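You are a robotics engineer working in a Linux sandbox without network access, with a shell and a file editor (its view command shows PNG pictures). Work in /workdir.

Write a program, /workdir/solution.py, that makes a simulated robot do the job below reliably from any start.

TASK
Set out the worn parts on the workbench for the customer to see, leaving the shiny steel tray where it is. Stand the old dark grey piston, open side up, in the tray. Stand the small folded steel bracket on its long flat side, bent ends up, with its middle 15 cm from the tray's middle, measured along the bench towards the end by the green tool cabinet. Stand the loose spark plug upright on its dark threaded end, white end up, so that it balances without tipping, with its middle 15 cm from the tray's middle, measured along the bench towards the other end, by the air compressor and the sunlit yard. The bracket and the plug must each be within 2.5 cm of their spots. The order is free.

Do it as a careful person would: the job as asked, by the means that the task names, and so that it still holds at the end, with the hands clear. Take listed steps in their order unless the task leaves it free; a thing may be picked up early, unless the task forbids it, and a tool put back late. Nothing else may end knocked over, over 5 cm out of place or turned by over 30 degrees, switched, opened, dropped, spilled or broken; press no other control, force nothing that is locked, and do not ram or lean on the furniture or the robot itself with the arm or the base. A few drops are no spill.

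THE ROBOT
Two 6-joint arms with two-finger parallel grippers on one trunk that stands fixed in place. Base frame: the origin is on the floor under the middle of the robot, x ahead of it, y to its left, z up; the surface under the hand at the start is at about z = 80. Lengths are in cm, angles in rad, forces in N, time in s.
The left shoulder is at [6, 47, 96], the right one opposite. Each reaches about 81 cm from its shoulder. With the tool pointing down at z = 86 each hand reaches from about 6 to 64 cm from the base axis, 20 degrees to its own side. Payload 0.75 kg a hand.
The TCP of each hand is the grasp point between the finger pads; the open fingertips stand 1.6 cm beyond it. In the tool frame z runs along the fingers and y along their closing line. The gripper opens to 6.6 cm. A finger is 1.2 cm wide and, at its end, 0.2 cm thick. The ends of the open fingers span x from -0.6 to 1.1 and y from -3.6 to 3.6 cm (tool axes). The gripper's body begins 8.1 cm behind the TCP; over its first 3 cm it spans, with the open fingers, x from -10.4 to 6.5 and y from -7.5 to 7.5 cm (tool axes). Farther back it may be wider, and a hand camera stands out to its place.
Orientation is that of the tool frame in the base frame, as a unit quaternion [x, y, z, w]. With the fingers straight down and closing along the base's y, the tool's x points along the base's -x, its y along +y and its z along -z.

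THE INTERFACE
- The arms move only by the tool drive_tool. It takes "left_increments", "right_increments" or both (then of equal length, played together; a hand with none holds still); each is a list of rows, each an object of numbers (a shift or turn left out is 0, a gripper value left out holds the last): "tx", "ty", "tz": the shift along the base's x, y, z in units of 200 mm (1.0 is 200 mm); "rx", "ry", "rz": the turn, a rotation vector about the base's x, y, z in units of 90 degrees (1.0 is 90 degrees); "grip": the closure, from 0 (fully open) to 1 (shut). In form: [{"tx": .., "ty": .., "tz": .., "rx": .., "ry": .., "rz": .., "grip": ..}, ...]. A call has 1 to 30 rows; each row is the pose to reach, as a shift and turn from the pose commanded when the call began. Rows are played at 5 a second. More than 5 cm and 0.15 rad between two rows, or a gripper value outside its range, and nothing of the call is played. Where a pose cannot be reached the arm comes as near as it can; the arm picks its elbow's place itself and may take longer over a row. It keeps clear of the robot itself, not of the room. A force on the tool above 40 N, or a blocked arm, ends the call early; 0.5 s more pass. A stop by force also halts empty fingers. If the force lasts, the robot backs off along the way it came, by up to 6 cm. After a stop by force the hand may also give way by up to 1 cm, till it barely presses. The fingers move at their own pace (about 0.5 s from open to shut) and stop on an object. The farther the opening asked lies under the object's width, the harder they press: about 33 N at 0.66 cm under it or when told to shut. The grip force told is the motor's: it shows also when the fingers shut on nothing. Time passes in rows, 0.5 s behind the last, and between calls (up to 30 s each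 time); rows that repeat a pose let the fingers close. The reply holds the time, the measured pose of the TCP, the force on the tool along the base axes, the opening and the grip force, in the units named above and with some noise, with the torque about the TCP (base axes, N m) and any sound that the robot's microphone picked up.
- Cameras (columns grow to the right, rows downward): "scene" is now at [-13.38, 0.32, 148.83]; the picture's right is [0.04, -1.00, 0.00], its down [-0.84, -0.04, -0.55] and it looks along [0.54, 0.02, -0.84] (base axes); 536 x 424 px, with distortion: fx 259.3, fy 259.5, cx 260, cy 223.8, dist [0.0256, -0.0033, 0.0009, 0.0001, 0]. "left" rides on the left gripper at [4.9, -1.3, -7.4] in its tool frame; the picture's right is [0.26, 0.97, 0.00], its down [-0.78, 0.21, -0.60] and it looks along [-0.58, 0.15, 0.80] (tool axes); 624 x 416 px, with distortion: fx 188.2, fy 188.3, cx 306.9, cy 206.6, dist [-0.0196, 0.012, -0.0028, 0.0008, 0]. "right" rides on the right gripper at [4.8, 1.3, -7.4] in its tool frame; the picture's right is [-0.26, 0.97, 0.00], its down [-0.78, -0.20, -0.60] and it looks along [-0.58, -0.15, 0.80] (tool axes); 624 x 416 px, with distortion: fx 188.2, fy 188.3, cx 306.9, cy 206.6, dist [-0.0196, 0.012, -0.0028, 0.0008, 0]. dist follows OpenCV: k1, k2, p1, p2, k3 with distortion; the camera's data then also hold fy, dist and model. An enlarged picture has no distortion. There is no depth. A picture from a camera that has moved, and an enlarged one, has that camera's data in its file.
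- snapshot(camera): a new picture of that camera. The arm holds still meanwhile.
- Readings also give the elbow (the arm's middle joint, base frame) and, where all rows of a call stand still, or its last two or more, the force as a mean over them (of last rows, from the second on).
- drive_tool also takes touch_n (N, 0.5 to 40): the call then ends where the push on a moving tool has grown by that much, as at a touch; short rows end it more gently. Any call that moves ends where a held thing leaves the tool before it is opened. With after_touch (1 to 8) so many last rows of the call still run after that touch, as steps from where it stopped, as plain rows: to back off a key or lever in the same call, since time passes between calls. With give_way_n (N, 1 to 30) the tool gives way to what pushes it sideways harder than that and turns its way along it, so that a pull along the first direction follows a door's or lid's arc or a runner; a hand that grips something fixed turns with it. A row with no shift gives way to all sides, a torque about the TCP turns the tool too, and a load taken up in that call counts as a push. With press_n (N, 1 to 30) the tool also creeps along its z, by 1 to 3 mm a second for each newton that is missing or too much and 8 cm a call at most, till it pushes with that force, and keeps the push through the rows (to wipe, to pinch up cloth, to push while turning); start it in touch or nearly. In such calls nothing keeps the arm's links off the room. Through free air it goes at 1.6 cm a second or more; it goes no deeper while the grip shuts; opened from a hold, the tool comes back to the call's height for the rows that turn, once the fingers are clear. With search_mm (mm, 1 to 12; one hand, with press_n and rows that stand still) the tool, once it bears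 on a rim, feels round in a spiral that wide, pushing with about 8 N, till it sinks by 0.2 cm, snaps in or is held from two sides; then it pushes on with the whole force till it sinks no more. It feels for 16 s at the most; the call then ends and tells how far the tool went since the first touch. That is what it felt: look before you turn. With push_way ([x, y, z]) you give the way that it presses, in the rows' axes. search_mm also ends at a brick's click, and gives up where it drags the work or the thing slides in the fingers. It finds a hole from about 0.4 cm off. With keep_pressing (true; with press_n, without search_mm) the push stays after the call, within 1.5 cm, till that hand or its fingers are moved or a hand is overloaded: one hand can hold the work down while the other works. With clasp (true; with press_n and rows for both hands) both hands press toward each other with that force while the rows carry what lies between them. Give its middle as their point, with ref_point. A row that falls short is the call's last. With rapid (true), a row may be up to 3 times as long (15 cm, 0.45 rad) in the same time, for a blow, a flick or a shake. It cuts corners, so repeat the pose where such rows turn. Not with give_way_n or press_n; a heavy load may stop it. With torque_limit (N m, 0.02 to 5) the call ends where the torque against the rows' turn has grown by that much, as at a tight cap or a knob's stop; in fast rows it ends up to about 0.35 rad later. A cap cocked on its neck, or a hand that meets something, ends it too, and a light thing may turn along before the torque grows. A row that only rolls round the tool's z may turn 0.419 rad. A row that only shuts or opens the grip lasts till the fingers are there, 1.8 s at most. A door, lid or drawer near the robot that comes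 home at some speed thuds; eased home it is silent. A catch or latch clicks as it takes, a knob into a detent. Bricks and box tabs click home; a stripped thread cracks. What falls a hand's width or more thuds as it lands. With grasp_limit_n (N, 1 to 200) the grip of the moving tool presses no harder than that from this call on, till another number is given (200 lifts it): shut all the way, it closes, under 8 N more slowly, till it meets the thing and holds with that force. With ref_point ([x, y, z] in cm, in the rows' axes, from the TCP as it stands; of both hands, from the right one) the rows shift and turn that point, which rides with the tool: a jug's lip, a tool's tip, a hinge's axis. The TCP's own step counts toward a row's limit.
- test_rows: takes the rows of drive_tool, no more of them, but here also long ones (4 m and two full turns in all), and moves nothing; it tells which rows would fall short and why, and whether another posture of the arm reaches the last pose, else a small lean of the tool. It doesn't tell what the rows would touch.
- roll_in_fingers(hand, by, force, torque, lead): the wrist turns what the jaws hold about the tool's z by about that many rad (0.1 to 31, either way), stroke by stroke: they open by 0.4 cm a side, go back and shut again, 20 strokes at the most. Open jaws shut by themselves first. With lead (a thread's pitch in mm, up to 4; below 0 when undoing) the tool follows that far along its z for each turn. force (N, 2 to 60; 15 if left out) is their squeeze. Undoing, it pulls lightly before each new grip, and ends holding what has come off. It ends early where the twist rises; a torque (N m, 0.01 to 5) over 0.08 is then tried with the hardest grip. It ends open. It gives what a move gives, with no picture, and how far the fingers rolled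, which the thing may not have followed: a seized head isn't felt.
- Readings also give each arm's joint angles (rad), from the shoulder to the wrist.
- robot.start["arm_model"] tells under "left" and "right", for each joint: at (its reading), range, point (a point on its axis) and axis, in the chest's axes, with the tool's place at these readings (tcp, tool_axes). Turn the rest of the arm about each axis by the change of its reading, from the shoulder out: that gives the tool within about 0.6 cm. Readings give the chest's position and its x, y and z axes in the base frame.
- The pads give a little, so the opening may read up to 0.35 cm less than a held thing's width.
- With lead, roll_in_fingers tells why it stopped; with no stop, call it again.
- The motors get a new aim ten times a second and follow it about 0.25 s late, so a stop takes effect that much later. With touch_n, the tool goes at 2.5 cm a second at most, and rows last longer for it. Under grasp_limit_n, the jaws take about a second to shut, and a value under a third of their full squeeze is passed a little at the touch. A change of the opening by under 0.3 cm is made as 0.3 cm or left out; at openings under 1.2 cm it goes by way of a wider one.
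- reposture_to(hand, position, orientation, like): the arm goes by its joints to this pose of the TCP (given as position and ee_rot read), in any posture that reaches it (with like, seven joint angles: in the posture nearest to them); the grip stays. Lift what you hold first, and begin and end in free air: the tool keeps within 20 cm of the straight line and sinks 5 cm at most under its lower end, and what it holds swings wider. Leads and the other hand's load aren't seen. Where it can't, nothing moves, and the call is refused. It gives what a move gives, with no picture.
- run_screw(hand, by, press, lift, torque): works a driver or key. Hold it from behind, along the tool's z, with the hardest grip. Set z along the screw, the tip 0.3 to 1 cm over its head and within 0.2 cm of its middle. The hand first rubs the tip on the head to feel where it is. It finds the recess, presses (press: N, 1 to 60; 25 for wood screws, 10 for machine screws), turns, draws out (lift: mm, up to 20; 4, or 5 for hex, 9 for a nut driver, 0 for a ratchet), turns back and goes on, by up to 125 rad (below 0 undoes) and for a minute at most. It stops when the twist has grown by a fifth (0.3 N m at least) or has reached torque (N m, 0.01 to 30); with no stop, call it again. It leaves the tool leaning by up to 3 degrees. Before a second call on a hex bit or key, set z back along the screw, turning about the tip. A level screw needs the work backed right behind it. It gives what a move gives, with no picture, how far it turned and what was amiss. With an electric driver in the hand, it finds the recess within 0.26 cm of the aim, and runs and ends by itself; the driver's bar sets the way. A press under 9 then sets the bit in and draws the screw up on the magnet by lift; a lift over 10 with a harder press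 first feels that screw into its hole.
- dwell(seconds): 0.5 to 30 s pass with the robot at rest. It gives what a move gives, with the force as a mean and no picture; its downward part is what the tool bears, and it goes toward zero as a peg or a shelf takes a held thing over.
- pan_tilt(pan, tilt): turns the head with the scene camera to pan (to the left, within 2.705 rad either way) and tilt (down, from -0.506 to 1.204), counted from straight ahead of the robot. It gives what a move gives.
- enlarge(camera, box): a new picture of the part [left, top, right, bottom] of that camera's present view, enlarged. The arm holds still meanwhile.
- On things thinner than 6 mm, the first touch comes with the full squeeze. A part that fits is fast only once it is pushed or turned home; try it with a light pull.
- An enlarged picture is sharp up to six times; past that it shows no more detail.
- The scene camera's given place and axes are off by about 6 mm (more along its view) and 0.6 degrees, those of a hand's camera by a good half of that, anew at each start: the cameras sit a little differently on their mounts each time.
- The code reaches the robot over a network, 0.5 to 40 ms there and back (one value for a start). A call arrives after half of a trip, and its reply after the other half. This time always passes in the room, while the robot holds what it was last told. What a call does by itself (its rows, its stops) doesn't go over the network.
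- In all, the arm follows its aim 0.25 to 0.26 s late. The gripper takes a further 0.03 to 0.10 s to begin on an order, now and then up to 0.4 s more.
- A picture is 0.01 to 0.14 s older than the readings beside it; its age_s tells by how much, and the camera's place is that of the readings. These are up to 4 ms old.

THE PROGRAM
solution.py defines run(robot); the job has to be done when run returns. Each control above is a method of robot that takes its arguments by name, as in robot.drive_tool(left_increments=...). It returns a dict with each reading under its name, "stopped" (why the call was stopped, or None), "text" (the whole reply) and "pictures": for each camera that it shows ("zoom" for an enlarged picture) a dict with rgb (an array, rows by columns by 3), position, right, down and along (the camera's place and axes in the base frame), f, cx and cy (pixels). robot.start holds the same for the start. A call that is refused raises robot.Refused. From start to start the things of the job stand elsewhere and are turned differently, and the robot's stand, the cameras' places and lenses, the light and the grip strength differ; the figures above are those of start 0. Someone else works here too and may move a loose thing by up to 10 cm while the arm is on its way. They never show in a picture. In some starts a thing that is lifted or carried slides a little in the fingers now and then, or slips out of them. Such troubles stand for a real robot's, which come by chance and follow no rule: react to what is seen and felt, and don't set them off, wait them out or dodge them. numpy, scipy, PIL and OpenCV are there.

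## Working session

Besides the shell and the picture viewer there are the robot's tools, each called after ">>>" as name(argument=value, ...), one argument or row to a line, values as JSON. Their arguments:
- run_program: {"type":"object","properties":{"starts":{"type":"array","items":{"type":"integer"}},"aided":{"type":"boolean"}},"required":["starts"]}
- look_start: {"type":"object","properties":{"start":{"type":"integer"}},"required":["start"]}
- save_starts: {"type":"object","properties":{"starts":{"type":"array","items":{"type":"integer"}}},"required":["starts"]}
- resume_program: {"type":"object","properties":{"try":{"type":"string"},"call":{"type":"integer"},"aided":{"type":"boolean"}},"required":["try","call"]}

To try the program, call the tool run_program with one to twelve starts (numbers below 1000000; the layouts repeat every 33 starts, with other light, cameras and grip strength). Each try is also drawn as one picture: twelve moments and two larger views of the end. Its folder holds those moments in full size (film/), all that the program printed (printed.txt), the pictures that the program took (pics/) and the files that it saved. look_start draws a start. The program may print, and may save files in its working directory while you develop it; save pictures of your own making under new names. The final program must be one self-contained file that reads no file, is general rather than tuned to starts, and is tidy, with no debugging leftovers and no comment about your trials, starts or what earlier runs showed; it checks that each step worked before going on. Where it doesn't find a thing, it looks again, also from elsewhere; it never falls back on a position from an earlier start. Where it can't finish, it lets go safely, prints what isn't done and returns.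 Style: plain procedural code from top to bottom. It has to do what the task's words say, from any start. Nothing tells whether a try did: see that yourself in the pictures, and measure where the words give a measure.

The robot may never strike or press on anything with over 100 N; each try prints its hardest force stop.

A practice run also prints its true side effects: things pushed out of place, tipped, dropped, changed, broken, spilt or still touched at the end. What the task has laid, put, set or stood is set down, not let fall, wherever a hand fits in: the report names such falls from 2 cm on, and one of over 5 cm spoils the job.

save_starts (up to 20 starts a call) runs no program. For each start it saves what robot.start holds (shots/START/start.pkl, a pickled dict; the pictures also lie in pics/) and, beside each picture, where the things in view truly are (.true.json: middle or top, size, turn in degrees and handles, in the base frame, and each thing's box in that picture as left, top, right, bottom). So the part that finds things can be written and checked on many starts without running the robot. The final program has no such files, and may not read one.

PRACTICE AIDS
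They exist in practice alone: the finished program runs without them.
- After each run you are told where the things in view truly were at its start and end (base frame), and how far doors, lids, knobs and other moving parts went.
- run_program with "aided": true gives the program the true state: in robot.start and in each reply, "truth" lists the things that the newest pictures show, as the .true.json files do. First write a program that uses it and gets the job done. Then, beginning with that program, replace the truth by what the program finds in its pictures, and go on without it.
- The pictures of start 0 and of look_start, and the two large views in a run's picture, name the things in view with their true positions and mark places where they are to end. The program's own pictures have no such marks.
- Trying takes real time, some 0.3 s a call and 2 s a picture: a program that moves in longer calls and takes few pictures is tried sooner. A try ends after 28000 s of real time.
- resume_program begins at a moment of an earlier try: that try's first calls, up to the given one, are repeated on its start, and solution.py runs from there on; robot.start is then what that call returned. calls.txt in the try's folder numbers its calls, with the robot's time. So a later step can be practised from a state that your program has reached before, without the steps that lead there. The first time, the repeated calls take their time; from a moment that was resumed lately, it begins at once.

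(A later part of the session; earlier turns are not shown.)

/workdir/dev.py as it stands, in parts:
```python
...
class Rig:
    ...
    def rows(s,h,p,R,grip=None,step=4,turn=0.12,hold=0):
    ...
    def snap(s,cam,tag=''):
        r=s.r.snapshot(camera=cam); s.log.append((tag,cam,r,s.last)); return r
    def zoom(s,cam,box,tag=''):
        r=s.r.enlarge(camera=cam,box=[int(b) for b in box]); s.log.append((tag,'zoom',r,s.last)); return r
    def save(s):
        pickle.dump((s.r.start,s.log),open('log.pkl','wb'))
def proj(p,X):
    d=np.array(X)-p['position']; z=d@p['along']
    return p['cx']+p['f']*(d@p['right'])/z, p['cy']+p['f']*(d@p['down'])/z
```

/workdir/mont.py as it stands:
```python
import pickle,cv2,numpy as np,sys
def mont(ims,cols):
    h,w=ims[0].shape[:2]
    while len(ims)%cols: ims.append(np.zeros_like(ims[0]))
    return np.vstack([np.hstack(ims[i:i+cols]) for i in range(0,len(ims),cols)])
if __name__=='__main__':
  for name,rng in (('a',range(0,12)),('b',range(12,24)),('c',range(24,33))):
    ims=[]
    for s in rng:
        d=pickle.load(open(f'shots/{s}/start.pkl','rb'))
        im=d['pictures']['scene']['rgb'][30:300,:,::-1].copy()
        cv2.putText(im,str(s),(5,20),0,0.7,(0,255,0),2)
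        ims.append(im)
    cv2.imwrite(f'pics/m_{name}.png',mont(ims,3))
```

View /workdir/pics/z.png

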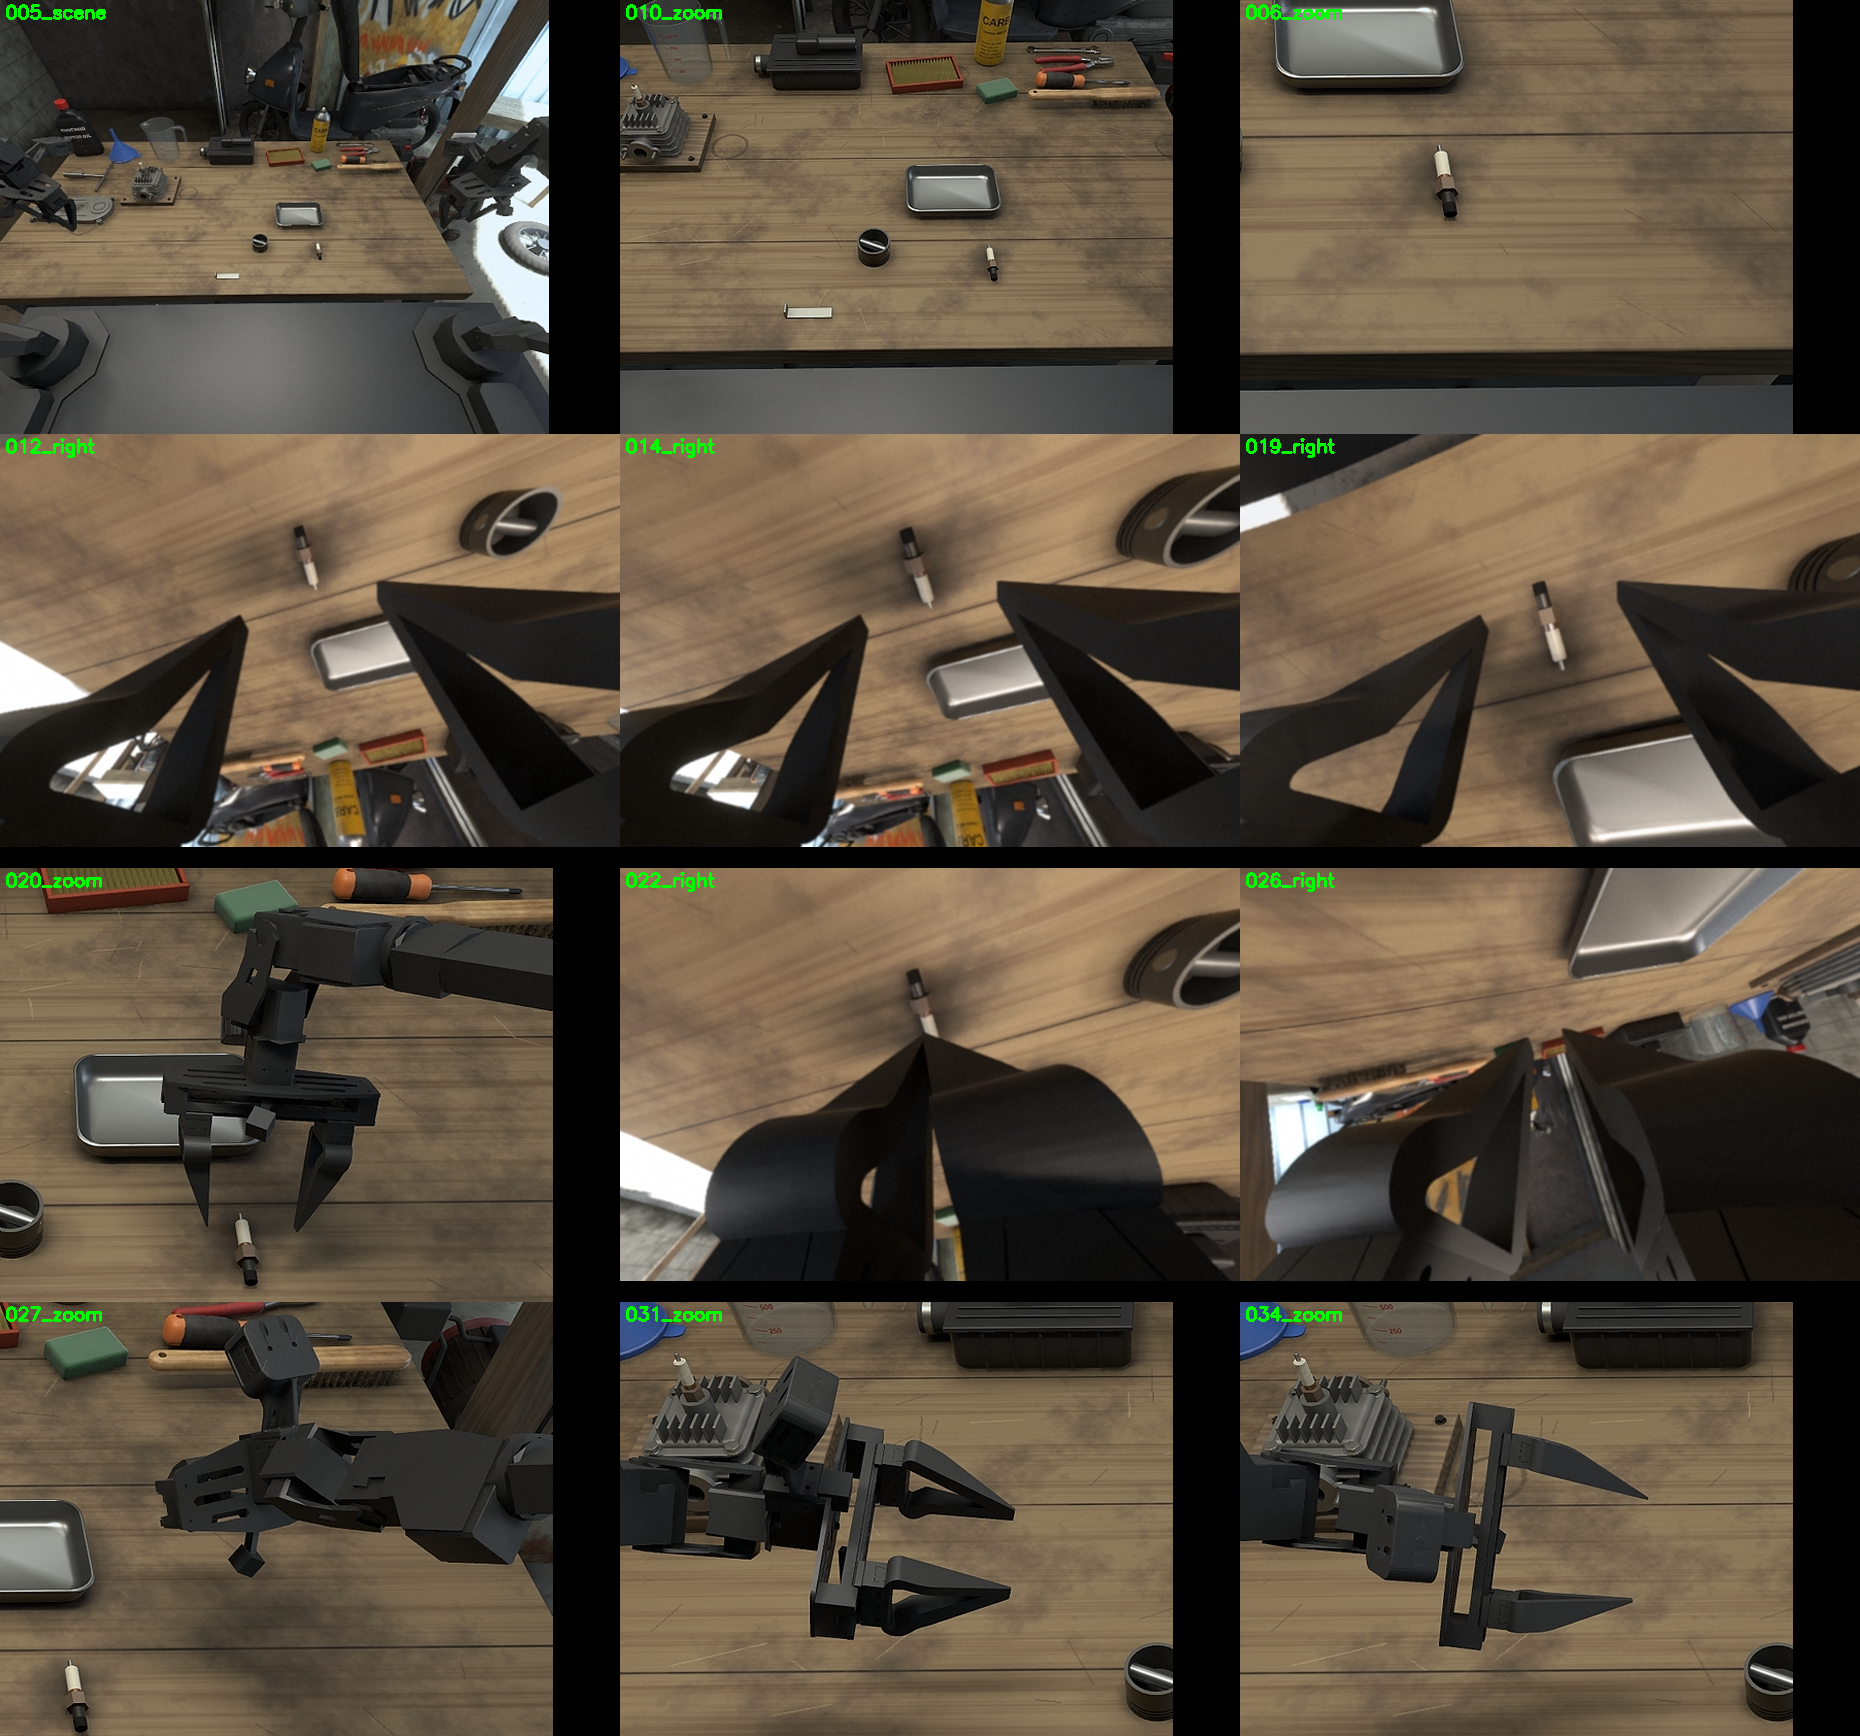

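```bash
cd /workdir; cat >> dev.py <<'E'
def fk(m,q):
    R=np.eye(3); t=np.zeros(3)
    for j in range(7):
        if j==2: continue
        a=np.array(m['axis'][j]); a/=np.linalg.norm(a); p=np.array(m['point'][j])
        Rj=Rot.from_rotvec(a*(q[j]-m['at'][j])).as_matrix()
        t=t+R@(p-Rj@p); R=R@Rj
    return R@np.array(m['tcp'])+t+[0,0,96], R@np.array(m['tool_axes']).T
def ik(m,p,R,q0):
    from scipy.optimize import least_squares
    def f(x):
        q=np.insert(x,2,0); P,Q=fk(m,q)
        return np.r_[P-p,20*Rot.from_matrix(Q@R.T).as_rotvec()]
    s=least_squares(f,np.delete(q0,2)); return np.insert(s.x,2,0),s.cost
E
python3 - <<'E'
import pickle
from dev import *
np.set_printoptions(precision=3,suppress=True,linewidth=170)
st,log=pickle.load(open('runs/005_start0/log.pkl','rb'))
for tag,cam,r,last in log:
    if cam in('left','right'):
        m=st['arm_model'][cam]; q=last[cam+'_joint angles']; P,R=fk(m,q)
        print(tag,q,P-last[cam+'_position'],np.degrees(Rot.from_matrix(R@Rot.from_quat(last[cam+'_ee_rot']).as_matrix().T).as_rotvec()))
        pic=r['pictures'][cam]; C=np.c_[pic['right'],pic['down'],pic['along']]
        print('   cam in tool',R.T@(pic['position']-last[cam+'_position']),(R.T@C).T.ravel(),pic['age_s'])
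        if tag in('spot','side'): print('   ',[l for l in last['text'].split('\n') if not l.startswith(('left_','right_','chest','head'))])
for h in('left','right'):
    m=st['arm_model'][h]; print(fk(m,np.zeros(7)))
E
```

```text
plug [0.756, 0.234, 0.0, 1.635, 0.002, 1.274, 0.75] [0.02  0.025 0.023] [ 0.028 -0.14  -0.079]
   cam in tool [ 4.805  1.316 -7.252] [-0.256  0.967 -0.    -0.776 -0.205 -0.596 -0.576 -0.152  0.803] 0.101
plug [0.759, 0.311, 0.0, 1.721, 0.003, 1.098, 0.752] [-0.007  0.014 -0.005] [-0.003  0.035  0.049]
   cam in tool [ 4.851  1.256 -7.234] [-0.257  0.967 -0.001 -0.775 -0.207 -0.597 -0.578 -0.152  0.802] 0.11
plug [0.625, 0.581, 0.0, 1.381, 0.293, 1.604, 0.574] [-0.025  0.045  0.047] [ 0.002 -0.021  0.034]
   cam in tool [ 4.787  1.276 -7.324] [-0.256  0.967 -0.001 -0.776 -0.206 -0.597 -0.577 -0.152  0.803] 0.111
plug [0.623, 0.625, 0.0, 1.396, 0.295, 1.546, 0.555] [0.031 0.042 0.006] [ 0.073 -0.032 -0.028]
   cam in tool [ 4.772  1.283 -7.316] [-0.256  0.967 -0.    -0.776 -0.206 -0.596 -0.576 -0.152  0.803] 0.109
shut [0.759, 0.319, 0.0, 1.691, 0.005, 1.157, 0.754] [0.014 0.018 0.024] [-0.005  0.047  0.008]
   cam in tool [ 4.829  1.307 -7.26 ] [-0.255  0.967 -0.001 -0.776 -0.205 -0.597 -0.577 -0.152  0.802] 0.12
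spot [0.457, 0.161, 0.0, 2.138, -0.675, 0.042, 0.752] [0.012 0.045 0.001] [-0.049  0.075 -0.029]
   cam in tool [ 4.922  1.273 -7.279] [-0.256  0.967 -0.    -0.775 -0.206 -0.597 -0.578 -0.153  0.802] 0.112
    ['time: 14.2', "right hand out of reach, approached as far as the arm can: row 8 (row 8: the arm can't take that pose from this posture; short by 0.6 cm and 0.035 rad)", "right joints allow a turn about the tool's z of: [2.443, -4.538]"]
spot [0.456, 0.161, 0.0, 2.14, -0.728, 0.035, 0.798] [-0.001  0.046  0.003] [-0.059  0.037  0.113]
   cam in tool [ 4.937  1.274 -7.271] [-0.257  0.966 -0.001 -0.775 -0.207 -0.598 -0.578 -0.153  0.802] 0.122
    ['time: 15.4', "right hand out of reach, approached as far as the arm can: row 1 (row 1: the arm can't take that pose from this posture; short by 2.6 cm and 0.0 rad)", "right joints allow a turn about the tool's z of: [2.443, -4.887]"]
side [0.539, 0.162, 0.0, 2.096, 1.691, 0.998, -2.204] [0.024 0.021 0.002] [-0.021  0.079  0.013]
   cam in tool [ 4.889 -1.248 -7.479] [ 0.255  0.967 -0.001 -0.777  0.204 -0.596 -0.576  0.153  0.803] 0.102
    ['time: 19.0', "left joints allow a turn about the tool's z of: [0.698, -5.236]"]
side [0.541, 0.169, 0.0, 2.077, 1.66, 0.998, -3.018] [0.027 0.01  0.039] [-0.085 -0.044  0.082]
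   cam in tool [ 4.88  -1.3   -7.434] [ 0.256  0.967  0.001 -0.776  0.206 -0.596 -0.577  0.152  0.803] 0.115
    ['time: 21.3', 'left hand out of reach, approached as far as the arm can: row 9 (row 9: joint 6 at its end (1 is at the shoulder); short by 0.2 cm and 0.122 rad)', "left joints allow a turn about the tool's z of: [0.0, -6.109]"]
(array([ 11.932,  47.009, 175.966]), array([[ 1.   ,  0.001, -0.001],
       [-0.001,  1.   ,  0.   ],
       [ 0.001,  0.   ,  1.   ]]))
(array([ 11.948, -46.992, 175.962]), array([[ 1.   , -0.001, -0.001],
       [ 0.001,  1.   ,  0.   ],
       [ 0.001, -0.   ,  1.   ]]))
```

```bash
cd /workdir; cat > reg.py <<'E'
import numpy as np, cv2
from scipy.spatial.transform import Rotation as Rot
from scipy.optimize import least_squares
BENCH=80.
def view(pic):
    return dict(rgb=pic['rgb'],pos=np.array(pic['position'],float),R=Rot.from_matrix(np.c_[pic['right'],pic['down'],pic['along']]).as_matrix(),
                f=pic['f'],fy=pic.get('fy',pic['f']),cx=pic['cx'],cy=pic['cy'],dist=np.array(pic.get('dist',np.zeros(5))))
def project(v,X):
    c=(np.asarray(X,float)-v['pos'])@v['R']; z=np.maximum(c[...,2],1e-3)
    x=np.clip(c[...,0]/z,-3,3); y=np.clip(c[...,1]/z,-3,3); k1,k2,p1,p2,k3=v['dist']; r=np.minimum(x*x+y*y,4.5)
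    k=1+r*(k1+r*(k2+r*k3))
    return np.stack([v['cx']+v['f']*(x*k+2*p1*x*y+p2*(r+2*x*x)),v['cy']+v['fy']*(y*k+p1*(r+2*y*y)+2*p2*x*y)],-1)
def grid(x0,x1,y0,y1,res,z=BENCH):
    x,y=np.meshgrid(np.arange(x0,x1,res),np.arange(y0,y1,res),indexing='ij')
    return np.stack([x,y,np.full_like(x,z)],-1)
def warp(v,G,img=None):
    img=v['rgb'] if img is None else img
    uv=project(v,G).astype(np.float32); h,w=img.shape[:2]
    ok=(uv[...,0]>1)&(uv[...,0]<w-2)&(uv[...,1]>1)&(uv[...,1]<h-2)
    return cv2.remap(img.astype(np.float32),uv[...,0],uv[...,1],cv2.INTER_LINEAR),ok
E
python3 - <<'E'
import pickle
from reg import *
from mont import mont
st,log=pickle.load(open('runs/005_start0/log.pkl','rb'))
G=grid(18,70,-45,10,0.1)
acc=0;ws=0
for tag,cam,r,last in log:
    if tag=='map':
        im,ok=warp(view(r['pictures']['zoom']),G); w=cv2.distanceTransform(ok.astype(np.uint8),cv2.DIST_L2,3)[...,None]; acc=acc+im*w; ws=ws+w
M=acc/np.maximum(ws,1e-6)
def hp(im):
    g=np.log(im.mean(2)+8); g=cv2.GaussianBlur(g,(0,0),1.2)-cv2.GaussianBlur(g,(0,0),8)
    return np.clip(128+g*1500,0,255).astype(np.uint8)[...,None].repeat(3,2)
ims=[M.astype(np.uint8)];hs=[hp(M)]
for i,(tag,cam,r,last) in enumerate([l for l in log if l[1]=='right']):
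    if i in(0,5):
        im,ok=warp(view(r['pictures'][cam]),G); ims.append(im.astype(np.uint8)); hs.append(hp(im))
cv2.imwrite('pics/z.png',mont([i[::-1,::-1,::-1] for i in ims+hs],3))
E
```

```text
(no output)
```

View /workdir/pics/z.png

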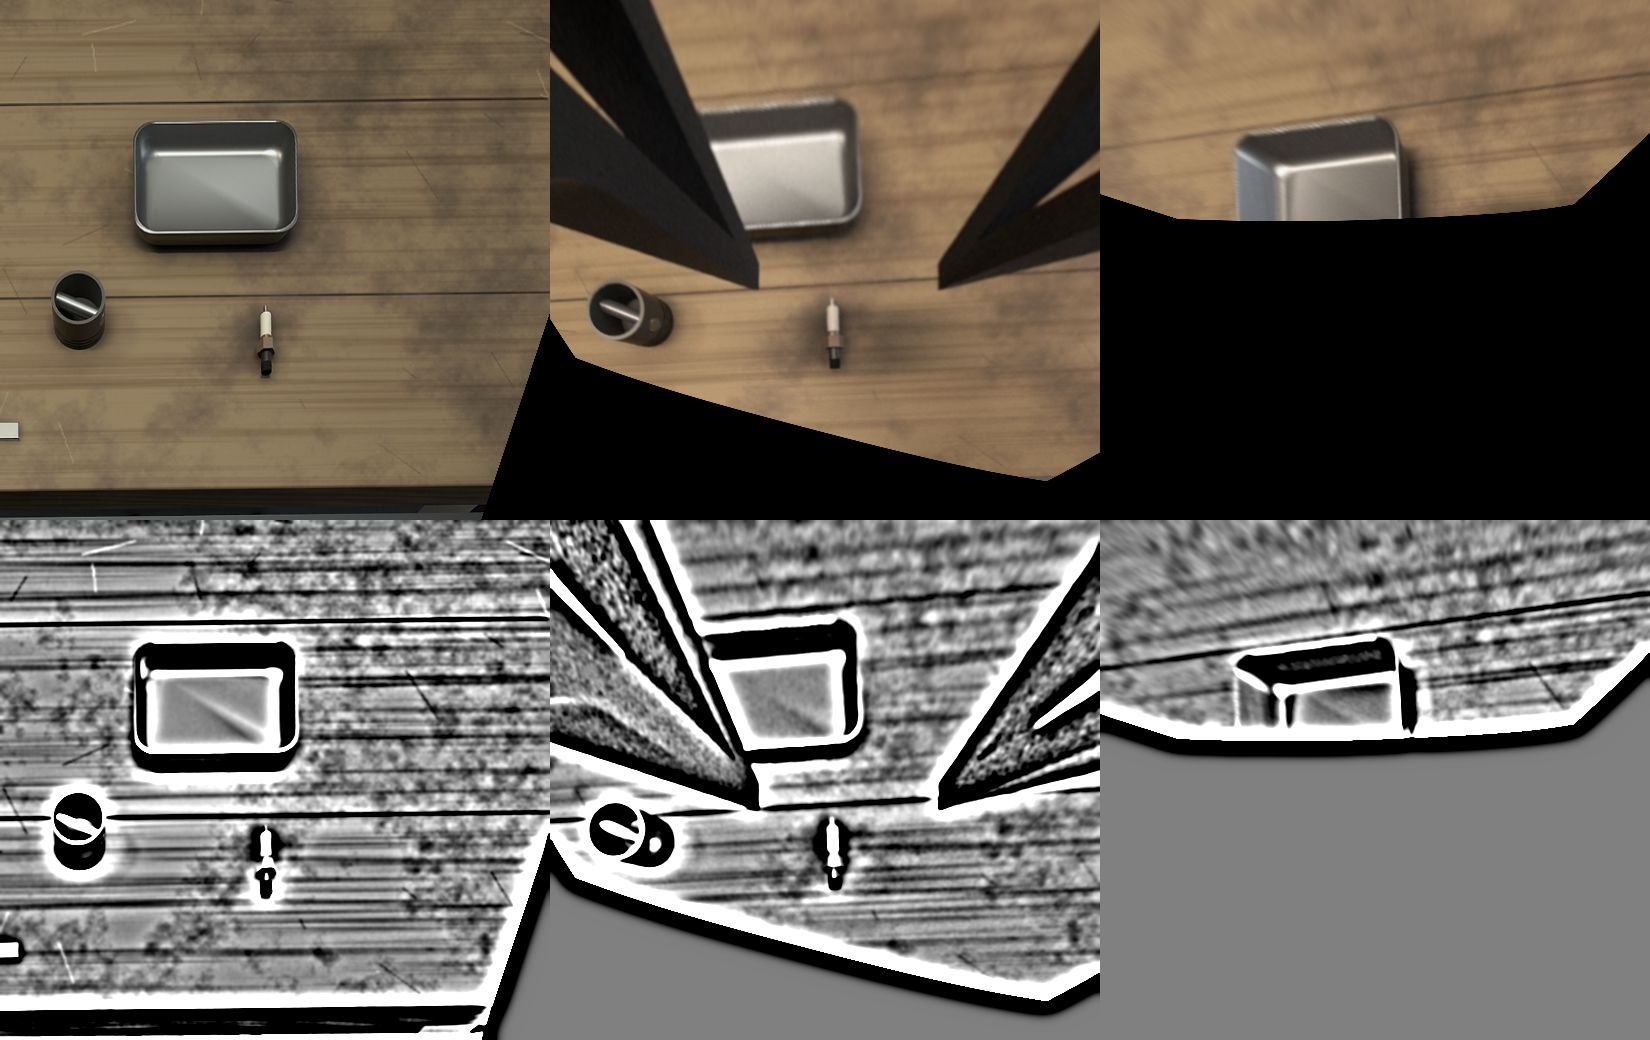

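```bash
cd /workdir; cat > kin.py <<'E'
import numpy as np
from scipy.spatial.transform import Rotation as Rot
SH={'left':np.array([6.,47,96]),'right':np.array([6.,-47,96])}
SG={'left':np.array([-1,1,1,-1,1,-1.]),'right':np.ones(6)}
def Rz(a): c,s=np.cos(a),np.sin(a); return np.array([[c,-s,0],[s,c,0],[0,0,1.]])
def Ry(a): c,s=np.cos(a),np.sin(a); return np.array([[c,0,s],[0,1.,0],[-s,0,c]])
def ori(yaw=0,lean=0): return Rz(np.radians(yaw))@Ry(np.pi-np.radians(lean))
def fk(h,q):
    A=Rz(q[0])@Ry(q[1]); B=A@Ry(q[2]); R=B@Rz(q[3])@Ry(q[4])@Rz(q[5])
    return SH[h]+A@[6,0,30]+30*B[:,2]+20*R[:,2],R
def ik(h,p,R):
    W=np.array(p)-20*R[:,2]-SH[h]; d=np.linalg.norm(W); a=np.hypot(6,30)
    if d>60.4: return None
    hd=np.arctan2(W[1],W[0]); e=np.arcsin(W[2]/d)
    al=np.arccos((a*a+d*d-900)/(2*a*d)); be=np.arccos((900+d*d-a*a)/(60*d))
    q2=np.pi/2-e-al-np.arctan2(6,30); q23=np.pi/2-e+be
    M=(Rz(hd)@Ry(q23)).T@R
    return np.array([hd,q2,q23-q2,np.arctan2(M[1,2],M[0,2]),np.arccos(np.clip(M[2,2],-1,1)),np.arctan2(M[2,1],-M[2,0])])
def joints(r,h): return np.delete(r[h+'_joint angles'],2)*SG[h]
E
cat > solution.py <<'E'
import sys; sys.path.insert(0,'/workdir')
from dev import Rig, proj, pickle
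from kin import *
def run(robot):
    g=Rig(robot); rng=np.random.default_rng(int(robot.start['left_position'][0]*100)); moves=[]
    tr={t['name']:t for t in robot.start['truth']}
    def travel(h,p,R,grip=None):
        p0,R0=g.cmd[h]; q0=ik(h,p0,R0); q1=ik(h,p,R); p=np.array(p,float)
        if q1 is None or q1[4]<0.3 or abs(q1[5])>2.9: print('skip',h,p,q1); return False
        n=int(min(28,max(1,np.ceil(np.linalg.norm(p-p0)/3),np.ceil(np.abs(q1-q0).max()/0.09)))); rows=[]
        for i in range(1,n+1):
            Ri=fk(h,q0+(q1-q0)*i/n)[1]; t=(p-p0)*i/n/20; w=Rot.from_matrix(Ri@R0.T).as_rotvec()/(np.pi/2)
            rows.append(dict(zip(('tx','ty','tz','rx','ry','rz'),map(float,np.r_[t,w]))))
            if grip is not None: rows[-1]['grip']=grip
        before=joints(g.last,h)
        r=robot.drive_tool(**{h+'_increments':rows+[rows[-1]]*1}); g.cmd[h]=(p,R); g.last=r
        if 'out of reach' in r['text'] or r['stopped']: print(h,p,r['text'][:300])
        r2=robot.dwell(seconds=0.5); g.last=r2
        moves.append((h,before,q1,joints(r,h),joints(r2,h),r2[h+'_contact_force'],r2[h+'_wrist_torque']))
        return True
    travel('left',[22,42,108],ori(-20)); travel('right',[22,-42,108],ori(20))
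    g.last=robot.pan_tilt(pan=0,tilt=0.88)
    r=g.snap('scene','wide'); p=r['pictures']['scene']; k=p['f']/260
    tr.update({t['name']:t for t in r['truth']})
    for x,ys in ((30,(-24,2,28)),(48,(-28,0,28)),(68,(-30,0,30))):
        for y in ys:
            u,v=proj(p,[x,y,80]); g.zoom('scene',[u-60*k,v-47*k,u+60*k,v+47*k],'map')
    P,B,S,T=[np.array(tr[n]['centre']) for n in('old piston','steel bracket','old spark plug','parts tray')]
    plan=[('left',B,-90,30,[12,7,4]),('left',T+[0,15,0],-45,35,[9,4]),('left',P,-80,35,[12,7]),('left',T,-40,42,[7]),
          ('right',P,15,35,[12,7]),('right',S,0,-30,[12,7,4]),('right',T+[0,-15,0],70,60,[14,9,6]),('right',T,40,42,[8])]
    for i,(h,X,yaw,lean,hs) in enumerate(plan):
        if i==4: travel('left',[25,42,108],ori(-20))
        for j,dz in enumerate(hs):
            if j==0: travel(h,g.cmd[h][0]*[1,1,0]+[0,0,96],g.cmd[h][1]) 
            if travel(h,X+[0,0,dz],ori(yaw,lean),grip=0.8 if lean==60 else 0): g.snap(h,f'{i}_{dz}')
        if i in(0,5,6) and g.cmd[h][0][2]<90:
            for _ in range(6):
                travel(h,X+[0,0,hs[-1]+0.7]+rng.normal(0,0.5,3),Rot.from_rotvec(rng.normal(0,0.02,3)).as_matrix()@ori(yaw,lean))
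            g.snap(h,f'{i}_j')
    travel('right',[30,-30,100],ori(20),grip=0)
    g.save(); pickle.dump((moves,tr),open('moves.pkl','wb'))
E
```

```text
(no output)
```

>>> run_program(
  starts=[0,3,6,7,18,28],
  aided=true,
)

```text
start 0: the program ran to its end; ended at 123 s after 119 calls; force stops 0; side effects: none; picture: runs/006_start0/film.png
truly, at the start (base frame, cm): old piston middle [38.7, 0.6, 81.8], turned 66.0 degrees; bolt dish top [51.2, -12.9, 80.4], turned -90.0 degrees; steel bracket middle [27.9, 10.2, 81.0], turned -90.0 degrees; workbench top [73.0, 12.5, 80.0], turned -90.0 degrees; old spark plug middle [36.4, -18.0, 80.8], turned -90.0 degrees; parts tray middle [51.2, -12.9, 81.2], turned -90.0 degrees; right bench drawer middle [38.9, -12.5, 67.0], slid to 0.0 (shut 0.0, open 34.0); left bench drawer middle [38.9, 40.5, 67.0], slid to 0.0 (shut 0.0, open 34.0)
truly, at the end (base frame, cm): old piston middle [38.7, 0.6, 81.8], turned 66.0 degrees; bolt dish top [51.2, -12.9, 80.4], turned -90.0 degrees; steel bracket middle [27.9, 10.2, 81.0], turned -90.0 degrees; workbench top [73.0, 12.5, 80.0], turned -90.0 degrees; old spark plug middle [36.4, -18.0, 80.8], turned -90.0 degrees; parts tray middle [51.2, -12.9, 81.2], turned -90.0 degrees; right bench drawer middle [38.9, -12.5, 67.0], slid to 0.0 (shut 0.0, open 34.0); spark plug middle [65.0, 42.0, 91.2], turned -90.0 degrees; left bench drawer middle [38.9, 40.5, 67.0], slid to 0.0 (shut 0.0, open 34.0)
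truly, parts that move: right bench drawer slides from 0 (shut) to 340 (open) mm: 0 at the start, 0 to 0 on the way, 0 at the end; left bench drawer slides from 0 (shut) to 340 (open) mm: 0 at the start, 0 to 0 on the way, 0 at the end
skip left [ 51.2 -12.9  88.2] None
skip right [ 51.2 -12.9  89.2] [ 0.6303079   0.44041853  1.71339651  0.17746831  0.25978696 -0.22206905]

start 3: the program ran to its end; ended at 128 s after 122 calls; force stops 0; side effects: none; picture: runs/006_start3/film.png
truly, at the start (base frame, cm): old piston middle [31.0, 0.9, 81.8], turned -86.0 degrees; bolt dish top [60.5, 4.0, 80.4], turned -90.0 degrees; steel bracket middle [29.3, 17.5, 81.0], turned -90.0 degrees; workbench top [73.0, 22.5, 80.0], turned -90.0 degrees; old spark plug middle [36.4, -8.0, 80.8], turned -90.0 degrees; spark plug middle [65.0, 52.0, 91.2], turned -90.0 degrees; parts tray middle [60.5, 4.0, 81.2], turned -90.0 degrees; right bench drawer middle [38.9, -2.5, 67.0], slid to 0.0 (shut 0.0, open 34.0); left bench drawer middle [38.9, 50.5, 67.0], slid to 0.0 (shut 0.0, open 34.0)
truly, at the end (base frame, cm): old piston middle [31.0, 0.9, 81.8], turned -86.0 degrees; bolt dish top [60.5, 4.0, 80.4], turned -90.0 degrees; steel bracket middle [29.3, 17.5, 81.0], turned -90.0 degrees; workbench top [73.0, 22.5, 80.0], turned -90.0 degrees; old spark plug middle [36.4, -8.0, 80.8], turned -90.0 degrees; right bench drawer middle [38.9, -2.5, 67.0], slid to 0.0 (shut 0.0, open 34.0); left bench drawer middle [38.9, 50.5, 67.0], slid to 0.0 (shut 0.0, open 34.0); spark plug middle [65.0, 52.0, 91.2], turned -90.0 degrees
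truly, parts that move: right bench drawer slides from 0 (shut) to 340 (open) mm: 0 at the start, 0 to 0 on the way, 0 at the end; left bench drawer slides from 0 (shut) to 340 (open) mm: 0 at the start, 0 to 0 on the way, 0 at the end
skip right [60.5  4.  89.2] None

start 6: the program ran to its end; ended at 129 s after 122 calls; force stops 0; side effects: none; picture: runs/006_start6/film.png
truly, at the start (base frame, cm): old piston middle [38.6, -7.8, 81.8], turned 4.0 degrees; bolt dish top [57.9, 5.6, 80.4], turned -90.0 degrees; steel bracket middle [29.4, 13.5, 81.0], turned -90.0 degrees; workbench top [78.0, 17.5, 80.0], turned -90.0 degrees; old spark plug middle [41.4, -13.0, 80.8], turned -90.0 degrees; parts tray middle [57.9, 5.6, 81.2], turned -90.0 degrees; right bench drawer middle [43.9, -7.5, 67.0], slid to 0.0 (shut 0.0, open 34.0)
truly, at the end (base frame, cm): old piston middle [37.3, -7.7, 81.8], turned -5.0 degrees; bolt dish top [57.9, 5.6, 80.4], turned -90.0 degrees; steel bracket middle [29.4, 13.5, 81.0], turned -90.0 degrees; workbench top [78.0, 17.5, 80.0], turned -90.0 degrees; old spark plug middle [41.4, -13.0, 80.8], turned -90.0 degrees; right bench drawer middle [43.9, -7.5, 67.0], slid to 0.0 (shut 0.0, open 34.0)
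truly, parts that move: right bench drawer slides from 0 (shut) to 340 (open) mm: 0 at the start, 0 to 0 on the way, 0 at the end; left bench drawer slides from 0 (shut) to 340 (open) mm: 0 at the start, 0 to 0 on the way, 0 at the end
skip right [57.9  5.6 89.2] None

start 7: the program ran to its end; ended at 123 s after 116 calls; force stops 0; side effects: none; picture: runs/006_start7/film.png
truly, at the start (base frame, cm): old piston middle [47.0, -11.9, 81.8], turned -153.0 degrees; bolt dish top [61.5, -9.5, 80.4], turned -90.0 degrees; steel bracket middle [36.4, 8.3, 81.0], turned -90.0 degrees; workbench top [73.0, 7.5, 80.0], turned -90.0 degrees; old spark plug middle [36.4, -23.0, 80.8], turned -90.0 degrees; parts tray middle [61.5, -9.5, 81.2], turned -90.0 degrees; right bench drawer middle [38.9, -17.5, 67.0], slid to 0.0 (shut 0.0, open 34.0); left bench drawer middle [38.9, 35.5, 67.0], slid to 0.0 (shut 0.0, open 34.0); scouring pad middle [80.0, -30.0, 81.0]
truly, at the end (base frame, cm): old piston middle [47.0, -11.9, 81.8], turned -153.0 degrees; bolt dish top [61.5, -9.5, 80.4], turned -90.0 degrees; steel bracket middle [36.4, 8.3, 81.0], turned -90.0 degrees; workbench top [73.0, 7.5, 80.0], turned -90.0 degrees; old spark plug middle [36.4, -23.0, 80.8], turned -90.0 degrees; right bench drawer middle [38.9, -17.5, 67.0], slid to 0.0 (shut 0.0, open 34.0); parts tray middle [61.5, -9.5, 81.2], turned -90.0 degrees; spark plug middle [65.0, 37.0, 91.2], turned -90.0 degrees; left bench drawer middle [38.9, 35.5, 67.0], slid to 0.0 (shut 0.0, open 34.0); drive case cover middle [55.0, 61.9, 81.3], turned -90.0 degrees
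truly, parts that move: right bench drawer slides from 0 (shut) to 340 (open) mm: 0 at the start, 0 to 0 on the way, 0 at the end; left bench drawer slides from 0 (shut) to 340 (open) mm: 0 at the start, 0 to 0 on the way, 0 at the end
skip left [ 47.  -11.9  93.8] None
skip left [ 47.  -11.9  88.8] None
skip left [61.5 -9.5 88.2] None

start 18: the program ran to its end; ended at 126 s after 122 calls; force stops 0; side effects: none; picture: runs/006_start18/film.png
truly, at the start (base frame, cm): old piston middle [39.9, -6.7, 81.8], turned -153.0 degrees; bolt dish top [63.2, -5.5, 80.4], turned -90.0 degrees; steel bracket middle [40.2, 9.4, 81.0], turned -90.0 degrees; workbench top [73.0, 12.5, 80.0], turned -90.0 degrees; old spark plug middle [36.4, -18.0, 80.8], turned -90.0 degrees; right bench drawer middle [38.9, -12.5, 67.0], slid to 0.0 (shut 0.0, open 34.0); parts tray middle [63.2, -5.5, 81.2], turned -90.0 degrees
truly, at the end (base frame, cm): old piston middle [39.9, -6.7, 81.8], turned -153.0 degrees; bolt dish top [63.2, -5.5, 80.4], turned -90.0 degrees; steel bracket middle [40.2, 9.4, 81.0], turned -90.0 degrees; workbench top [73.0, 12.5, 80.0], turned -90.0 degrees; old spark plug middle [36.4, -18.0, 80.8], turned -90.0 degrees; right bench drawer middle [38.9, -12.5, 67.0], slid to 0.0 (shut 0.0, open 34.0); spark plug middle [65.0, 42.0, 91.2], turned -90.0 degrees; left bench drawer middle [38.9, 40.5, 67.0], slid to 0.0 (shut 0.0, open 34.0)
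truly, parts that move: right bench drawer slides from 0 (shut) to 340 (open) mm: 0 at the start, 0 to 0 on the way, 0 at the end; left bench drawer slides from 0 (shut) to 340 (open) mm: 0 at the start, 0 to 0 on the way, 0 at the end
skip left [63.2 -5.5 88.2] None

start 28: the program ran to its end; ended at 135 s after 125 calls; force stops 0; side effects: none; picture: runs/006_start28/film.png
truly, at the start (base frame, cm): old piston middle [24.7, 0.6, 81.8], turned 50.0 degrees; bolt dish top [58.8, 1.8, 80.4], turned -90.0 degrees; steel bracket middle [25.5, 12.0, 81.0], turned -90.0 degrees; workbench top [73.0, 17.5, 80.0], turned -90.0 degrees; old spark plug middle [36.4, -13.0, 80.8], turned -90.0 degrees; right bench drawer middle [38.9, -7.5, 67.0], slid to 0.0 (shut 0.0, open 34.0); parts tray middle [58.8, 1.8, 81.2], turned -90.0 degrees
truly, at the end (base frame, cm): old piston middle [24.7, 0.6, 81.8], turned 50.0 degrees; bolt dish top [58.8, 1.8, 80.4], turned -90.0 degrees; steel bracket middle [32.4, 4.9, 81.0], turned -89.0 degrees; workbench top [73.0, 17.5, 80.0], turned -90.0 degrees; old spark plug middle [36.4, -13.0, 80.8], turned -90.0 degrees; right bench drawer middle [38.9, -7.5, 67.0], slid to 0.0 (shut 0.0, open 34.0); left bench drawer middle [38.9, 45.5, 67.0], slid to 0.0 (shut 0.0, open 34.0); spark plug middle [65.0, 47.0, 91.2], turned -90.0 degrees
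truly, parts that move: right bench drawer slides from 0 (shut) to 340 (open) mm: 0 at the start, 0 to 0 on the way, 0 at the end; left bench drawer slides from 0 (shut) to 340 (open) mm: 0 at the start, 0 to 0 on the way, 0 at the end
```

```bash
cd /workdir; ls runs
```

```text
003_start0
004_start0
005_start0
006_start0
006_start18
006_start28
006_start3
006_start6
006_start7
```

```bash
cd /workdir; python3 - <<'E'
import pickle,glob,numpy as np,cv2
from kin import *
np.set_printoptions(precision=1,suppress=True,linewidth=190)
allm=[]
for d in sorted(glob.glob('runs/006_*')):
    mv,tr=pickle.load(open(d+'/moves.pkl','rb')); allm.append(mv)
for h,b,c,a,a2,F,T in allm[0][2:30]:
    print(h[0],'need',(c-b)*1000,'err',(a2-c)*1000,'creep',(a2-a)*1000)
img=np.full((2*330,6*300,3),255,np.uint8)
cols=[(255,0,0),(0,160,0),(0,0,255),(0,160,200),(200,0,200),(0,0,0)]
for k,mv in enumerate(allm):
  for h,b,c,a,a2,F,T in mv:
    for j in range(6):
        x=np.clip((c-b)[j]*1000,-70,70)*2+150+300*j; y=165-(a2-c)[j]*1000*6+330*(h=='right')
        cv2.circle(img,(int(x),int(y)),2,cols[k],-1)
for j in range(6):
    cv2.line(img,(150+300*j,0),(150+300*j,660),(200,200,200))
for y in(165,495):
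    for dy in(-60,0,60): cv2.line(img,(0,y+dy),(1800,y+dy),(200,200,200))
cv2.imwrite('pics/z.png',img)
E
```

```text
l need [ -14.9   18.1  416.7   17.  -437.2   -9.8] err [ 19.9 -22.1 -25.7 -17.   35.2  19.8] creep [-2.  0.  2.  0.  0.  0.]
l need [-602.7  716.1 -416.6 -500.6 -639.3  962.5] err [ 12.7  -2.1  -8.4 -11.4  41.3   8.5] creep [0. 1. 0. 0. 0. 0.]
l need [ -12.7   98.8   75.2 -113.2 -178.5  144.7] err [ 12.7  -9.8 -15.2 -11.8  40.5  12.3] creep [0. 1. 0. 0. 0. 0.]
l need [ -12.7   79.2   42.1  -96.3 -114.5  112.1] err [ 12.7 -11.2 -11.1  -8.7  41.5  11.9] creep [0. 0. 2. 0. 0. 0.]
l need [-12.4   3.9 -20.3  78.4   0.1 -74.2] err [ 12.4  -3.9   1.3 -19.4  30.9  18.2] creep [ 0.  0. -2.  0.  0.  0.]
l need [ 22.4 -15.8   1.9 104.2  -3.3 -71.7] err [ 10.6  15.8  -3.9 -24.2  34.3  27.7] creep [0. 0. 0. 1. 0. 0.]
l need [-52.4   6.8  15.  -51.1 -78.4   4.8] err [ 14.4  -6.8 -13.   -0.9  47.4   4.2] creep [0. 0. 2. 0. 0. 0.]
l need [  1.1 -40.   69.  -88.9 -92.4  52.7] err [  9.9  19.  -15.   -5.1  41.4   5.3] creep [0. 0. 0. 0. 0. 0.]
l need [ -27.5   11.2  -69.5  153.1   37.9 -140.8] err [ 13.5  -9.2  -1.5 -21.1  37.1  19.8] creep [-3.  2. -1.  3.  0. -7.]
l need [ -9.3  12.8  50.9 -82.3 -74.3  94.8] err [ 10.3 -12.8 -12.9  -2.7  43.3   3.2] creep [0. 0. 2. 0. 0. 0.]
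l need [ -10.3 -189.2 -132.2  259.   248.8 -320.9] err [ 17.3  27.2  -7.8 -25.   36.2  23.9] creep [0. 0. 0. 2. 2. 0.]
l need [  91.7  620.1 -762.1  481.2 -174.2 -958.7] err [  3.3  -4.1   8.1 -34.2   2.2  31.7] creep [ 0.  2. -4.  2.  1. -2.]
l need [  -3.3   71.9   43.6   33.5 -121.8  -30.8] err [  4.3  -8.9   0.4 -39.5   8.8  34.8] creep [0. 0. 0. 0. 0. 0.]
l need [  -4.3 -110.8 -157.8   40.8  268.3  -36.5] err [  4.3  33.8  16.8 -29.8  -3.3  25.5] creep [ 0. -2.  0.  2.  1. -2.]
l need [ -75.1 -215.6  369.4 -424.8  -76.3  779.1] err [ 11.1  37.6 -15.4 -20.2  33.3  15.9] creep [ 0.  0.  2. -2.  0.  0.]
l need [ -11.1   30.8   81.4  -59.6 -151.4   86.4] err [ 11.1  -2.8 -13.4 -21.4  32.4  17.6] creep [ 0.  2.  0.  0. -2.  0.]
l need [ -11.1  -89.2  -91.2  129.   141.9 -158.4] err [ 11.1  40.2  -4.8 -26.   26.1  22.4] creep [ 0.  0. -2.  0.  0.  0.]
l need [  583.7 -1002.9   576.4   456.    857.   -702.3] err [ 14.3  11.9 -18.4 -24.   15.   11.3] creep [1. 0. 0. 0. 0. 2.]
r need [  12.9   22.1  404.7  -14.  -428.2    9.8] err [-18.9 -22.1 -13.7  14.   25.2 -23.8] creep [ 0.  0.  2.  0.  0. -2.]
r need [  835.7  1175.4 -1132.6  -579.6  -379.4  1185. ] err [ -0.7 -10.4  27.6  -3.4 -11.6   6. ] creep [ 0.  2. -2.  0. -2.  0.]
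r need [  0.7  71.3  42.4 -56.2 -96.9  88.6] err [  1.3 -12.3  18.6  -8.8 -13.1  10.4] creep [ 0.  0.  3. -2. -2.  2.]
r need [  -1.3  -68.7 -130.1   90.6  173.9 -144.2] err [ -0.7  26.7  29.1  -8.6 -18.9   8.2] creep [0. 0. 0. 0. 0. 0.]
r need [-496.4   -1.1    5.   851.5  747.2 -480.7] err [  2.4   6.1   9.   -4.5 -15.2   3.7] creep [0. 0. 0. 0. 0. 0.]
r need [  -2.4   54.7   60.9    1.  -109.8  -42.2] err [  2.4 -17.7   9.1  -1.   -6.2   4.2] creep [0. 0. 0. 0. 0. 0.]
r need [ -2.4  63.4  17.9   1.1 -63.2 -25.3] err [  2.4 -19.4  11.1  -1.1  -7.8   4.3] creep [0. 0. 0. 0. 0. 0.]
r need [  1.3  63.9 -82.2  -9.4  58.5   5. ] err [ -1.3 -16.9  23.2   4.4 -13.5  -1. ] creep [ 0.  0. -2.  0.  0.  0.]
r need [ -4.5 -31.4  20.2  15.1  -1.9  -4.5] err [ 0.5 20.4 12.8 -1.1 -8.1 -1.5] creep [ 0.  0.  0.  0. -2.  0.]
r need [ -1.6  -9.  -15.5   5.3 -14.2  -2.1] err [ 1.6  7.  17.5 -4.3 -4.8  4.1] creep [ 0. -2.  2.  0. -1.  0.]
```

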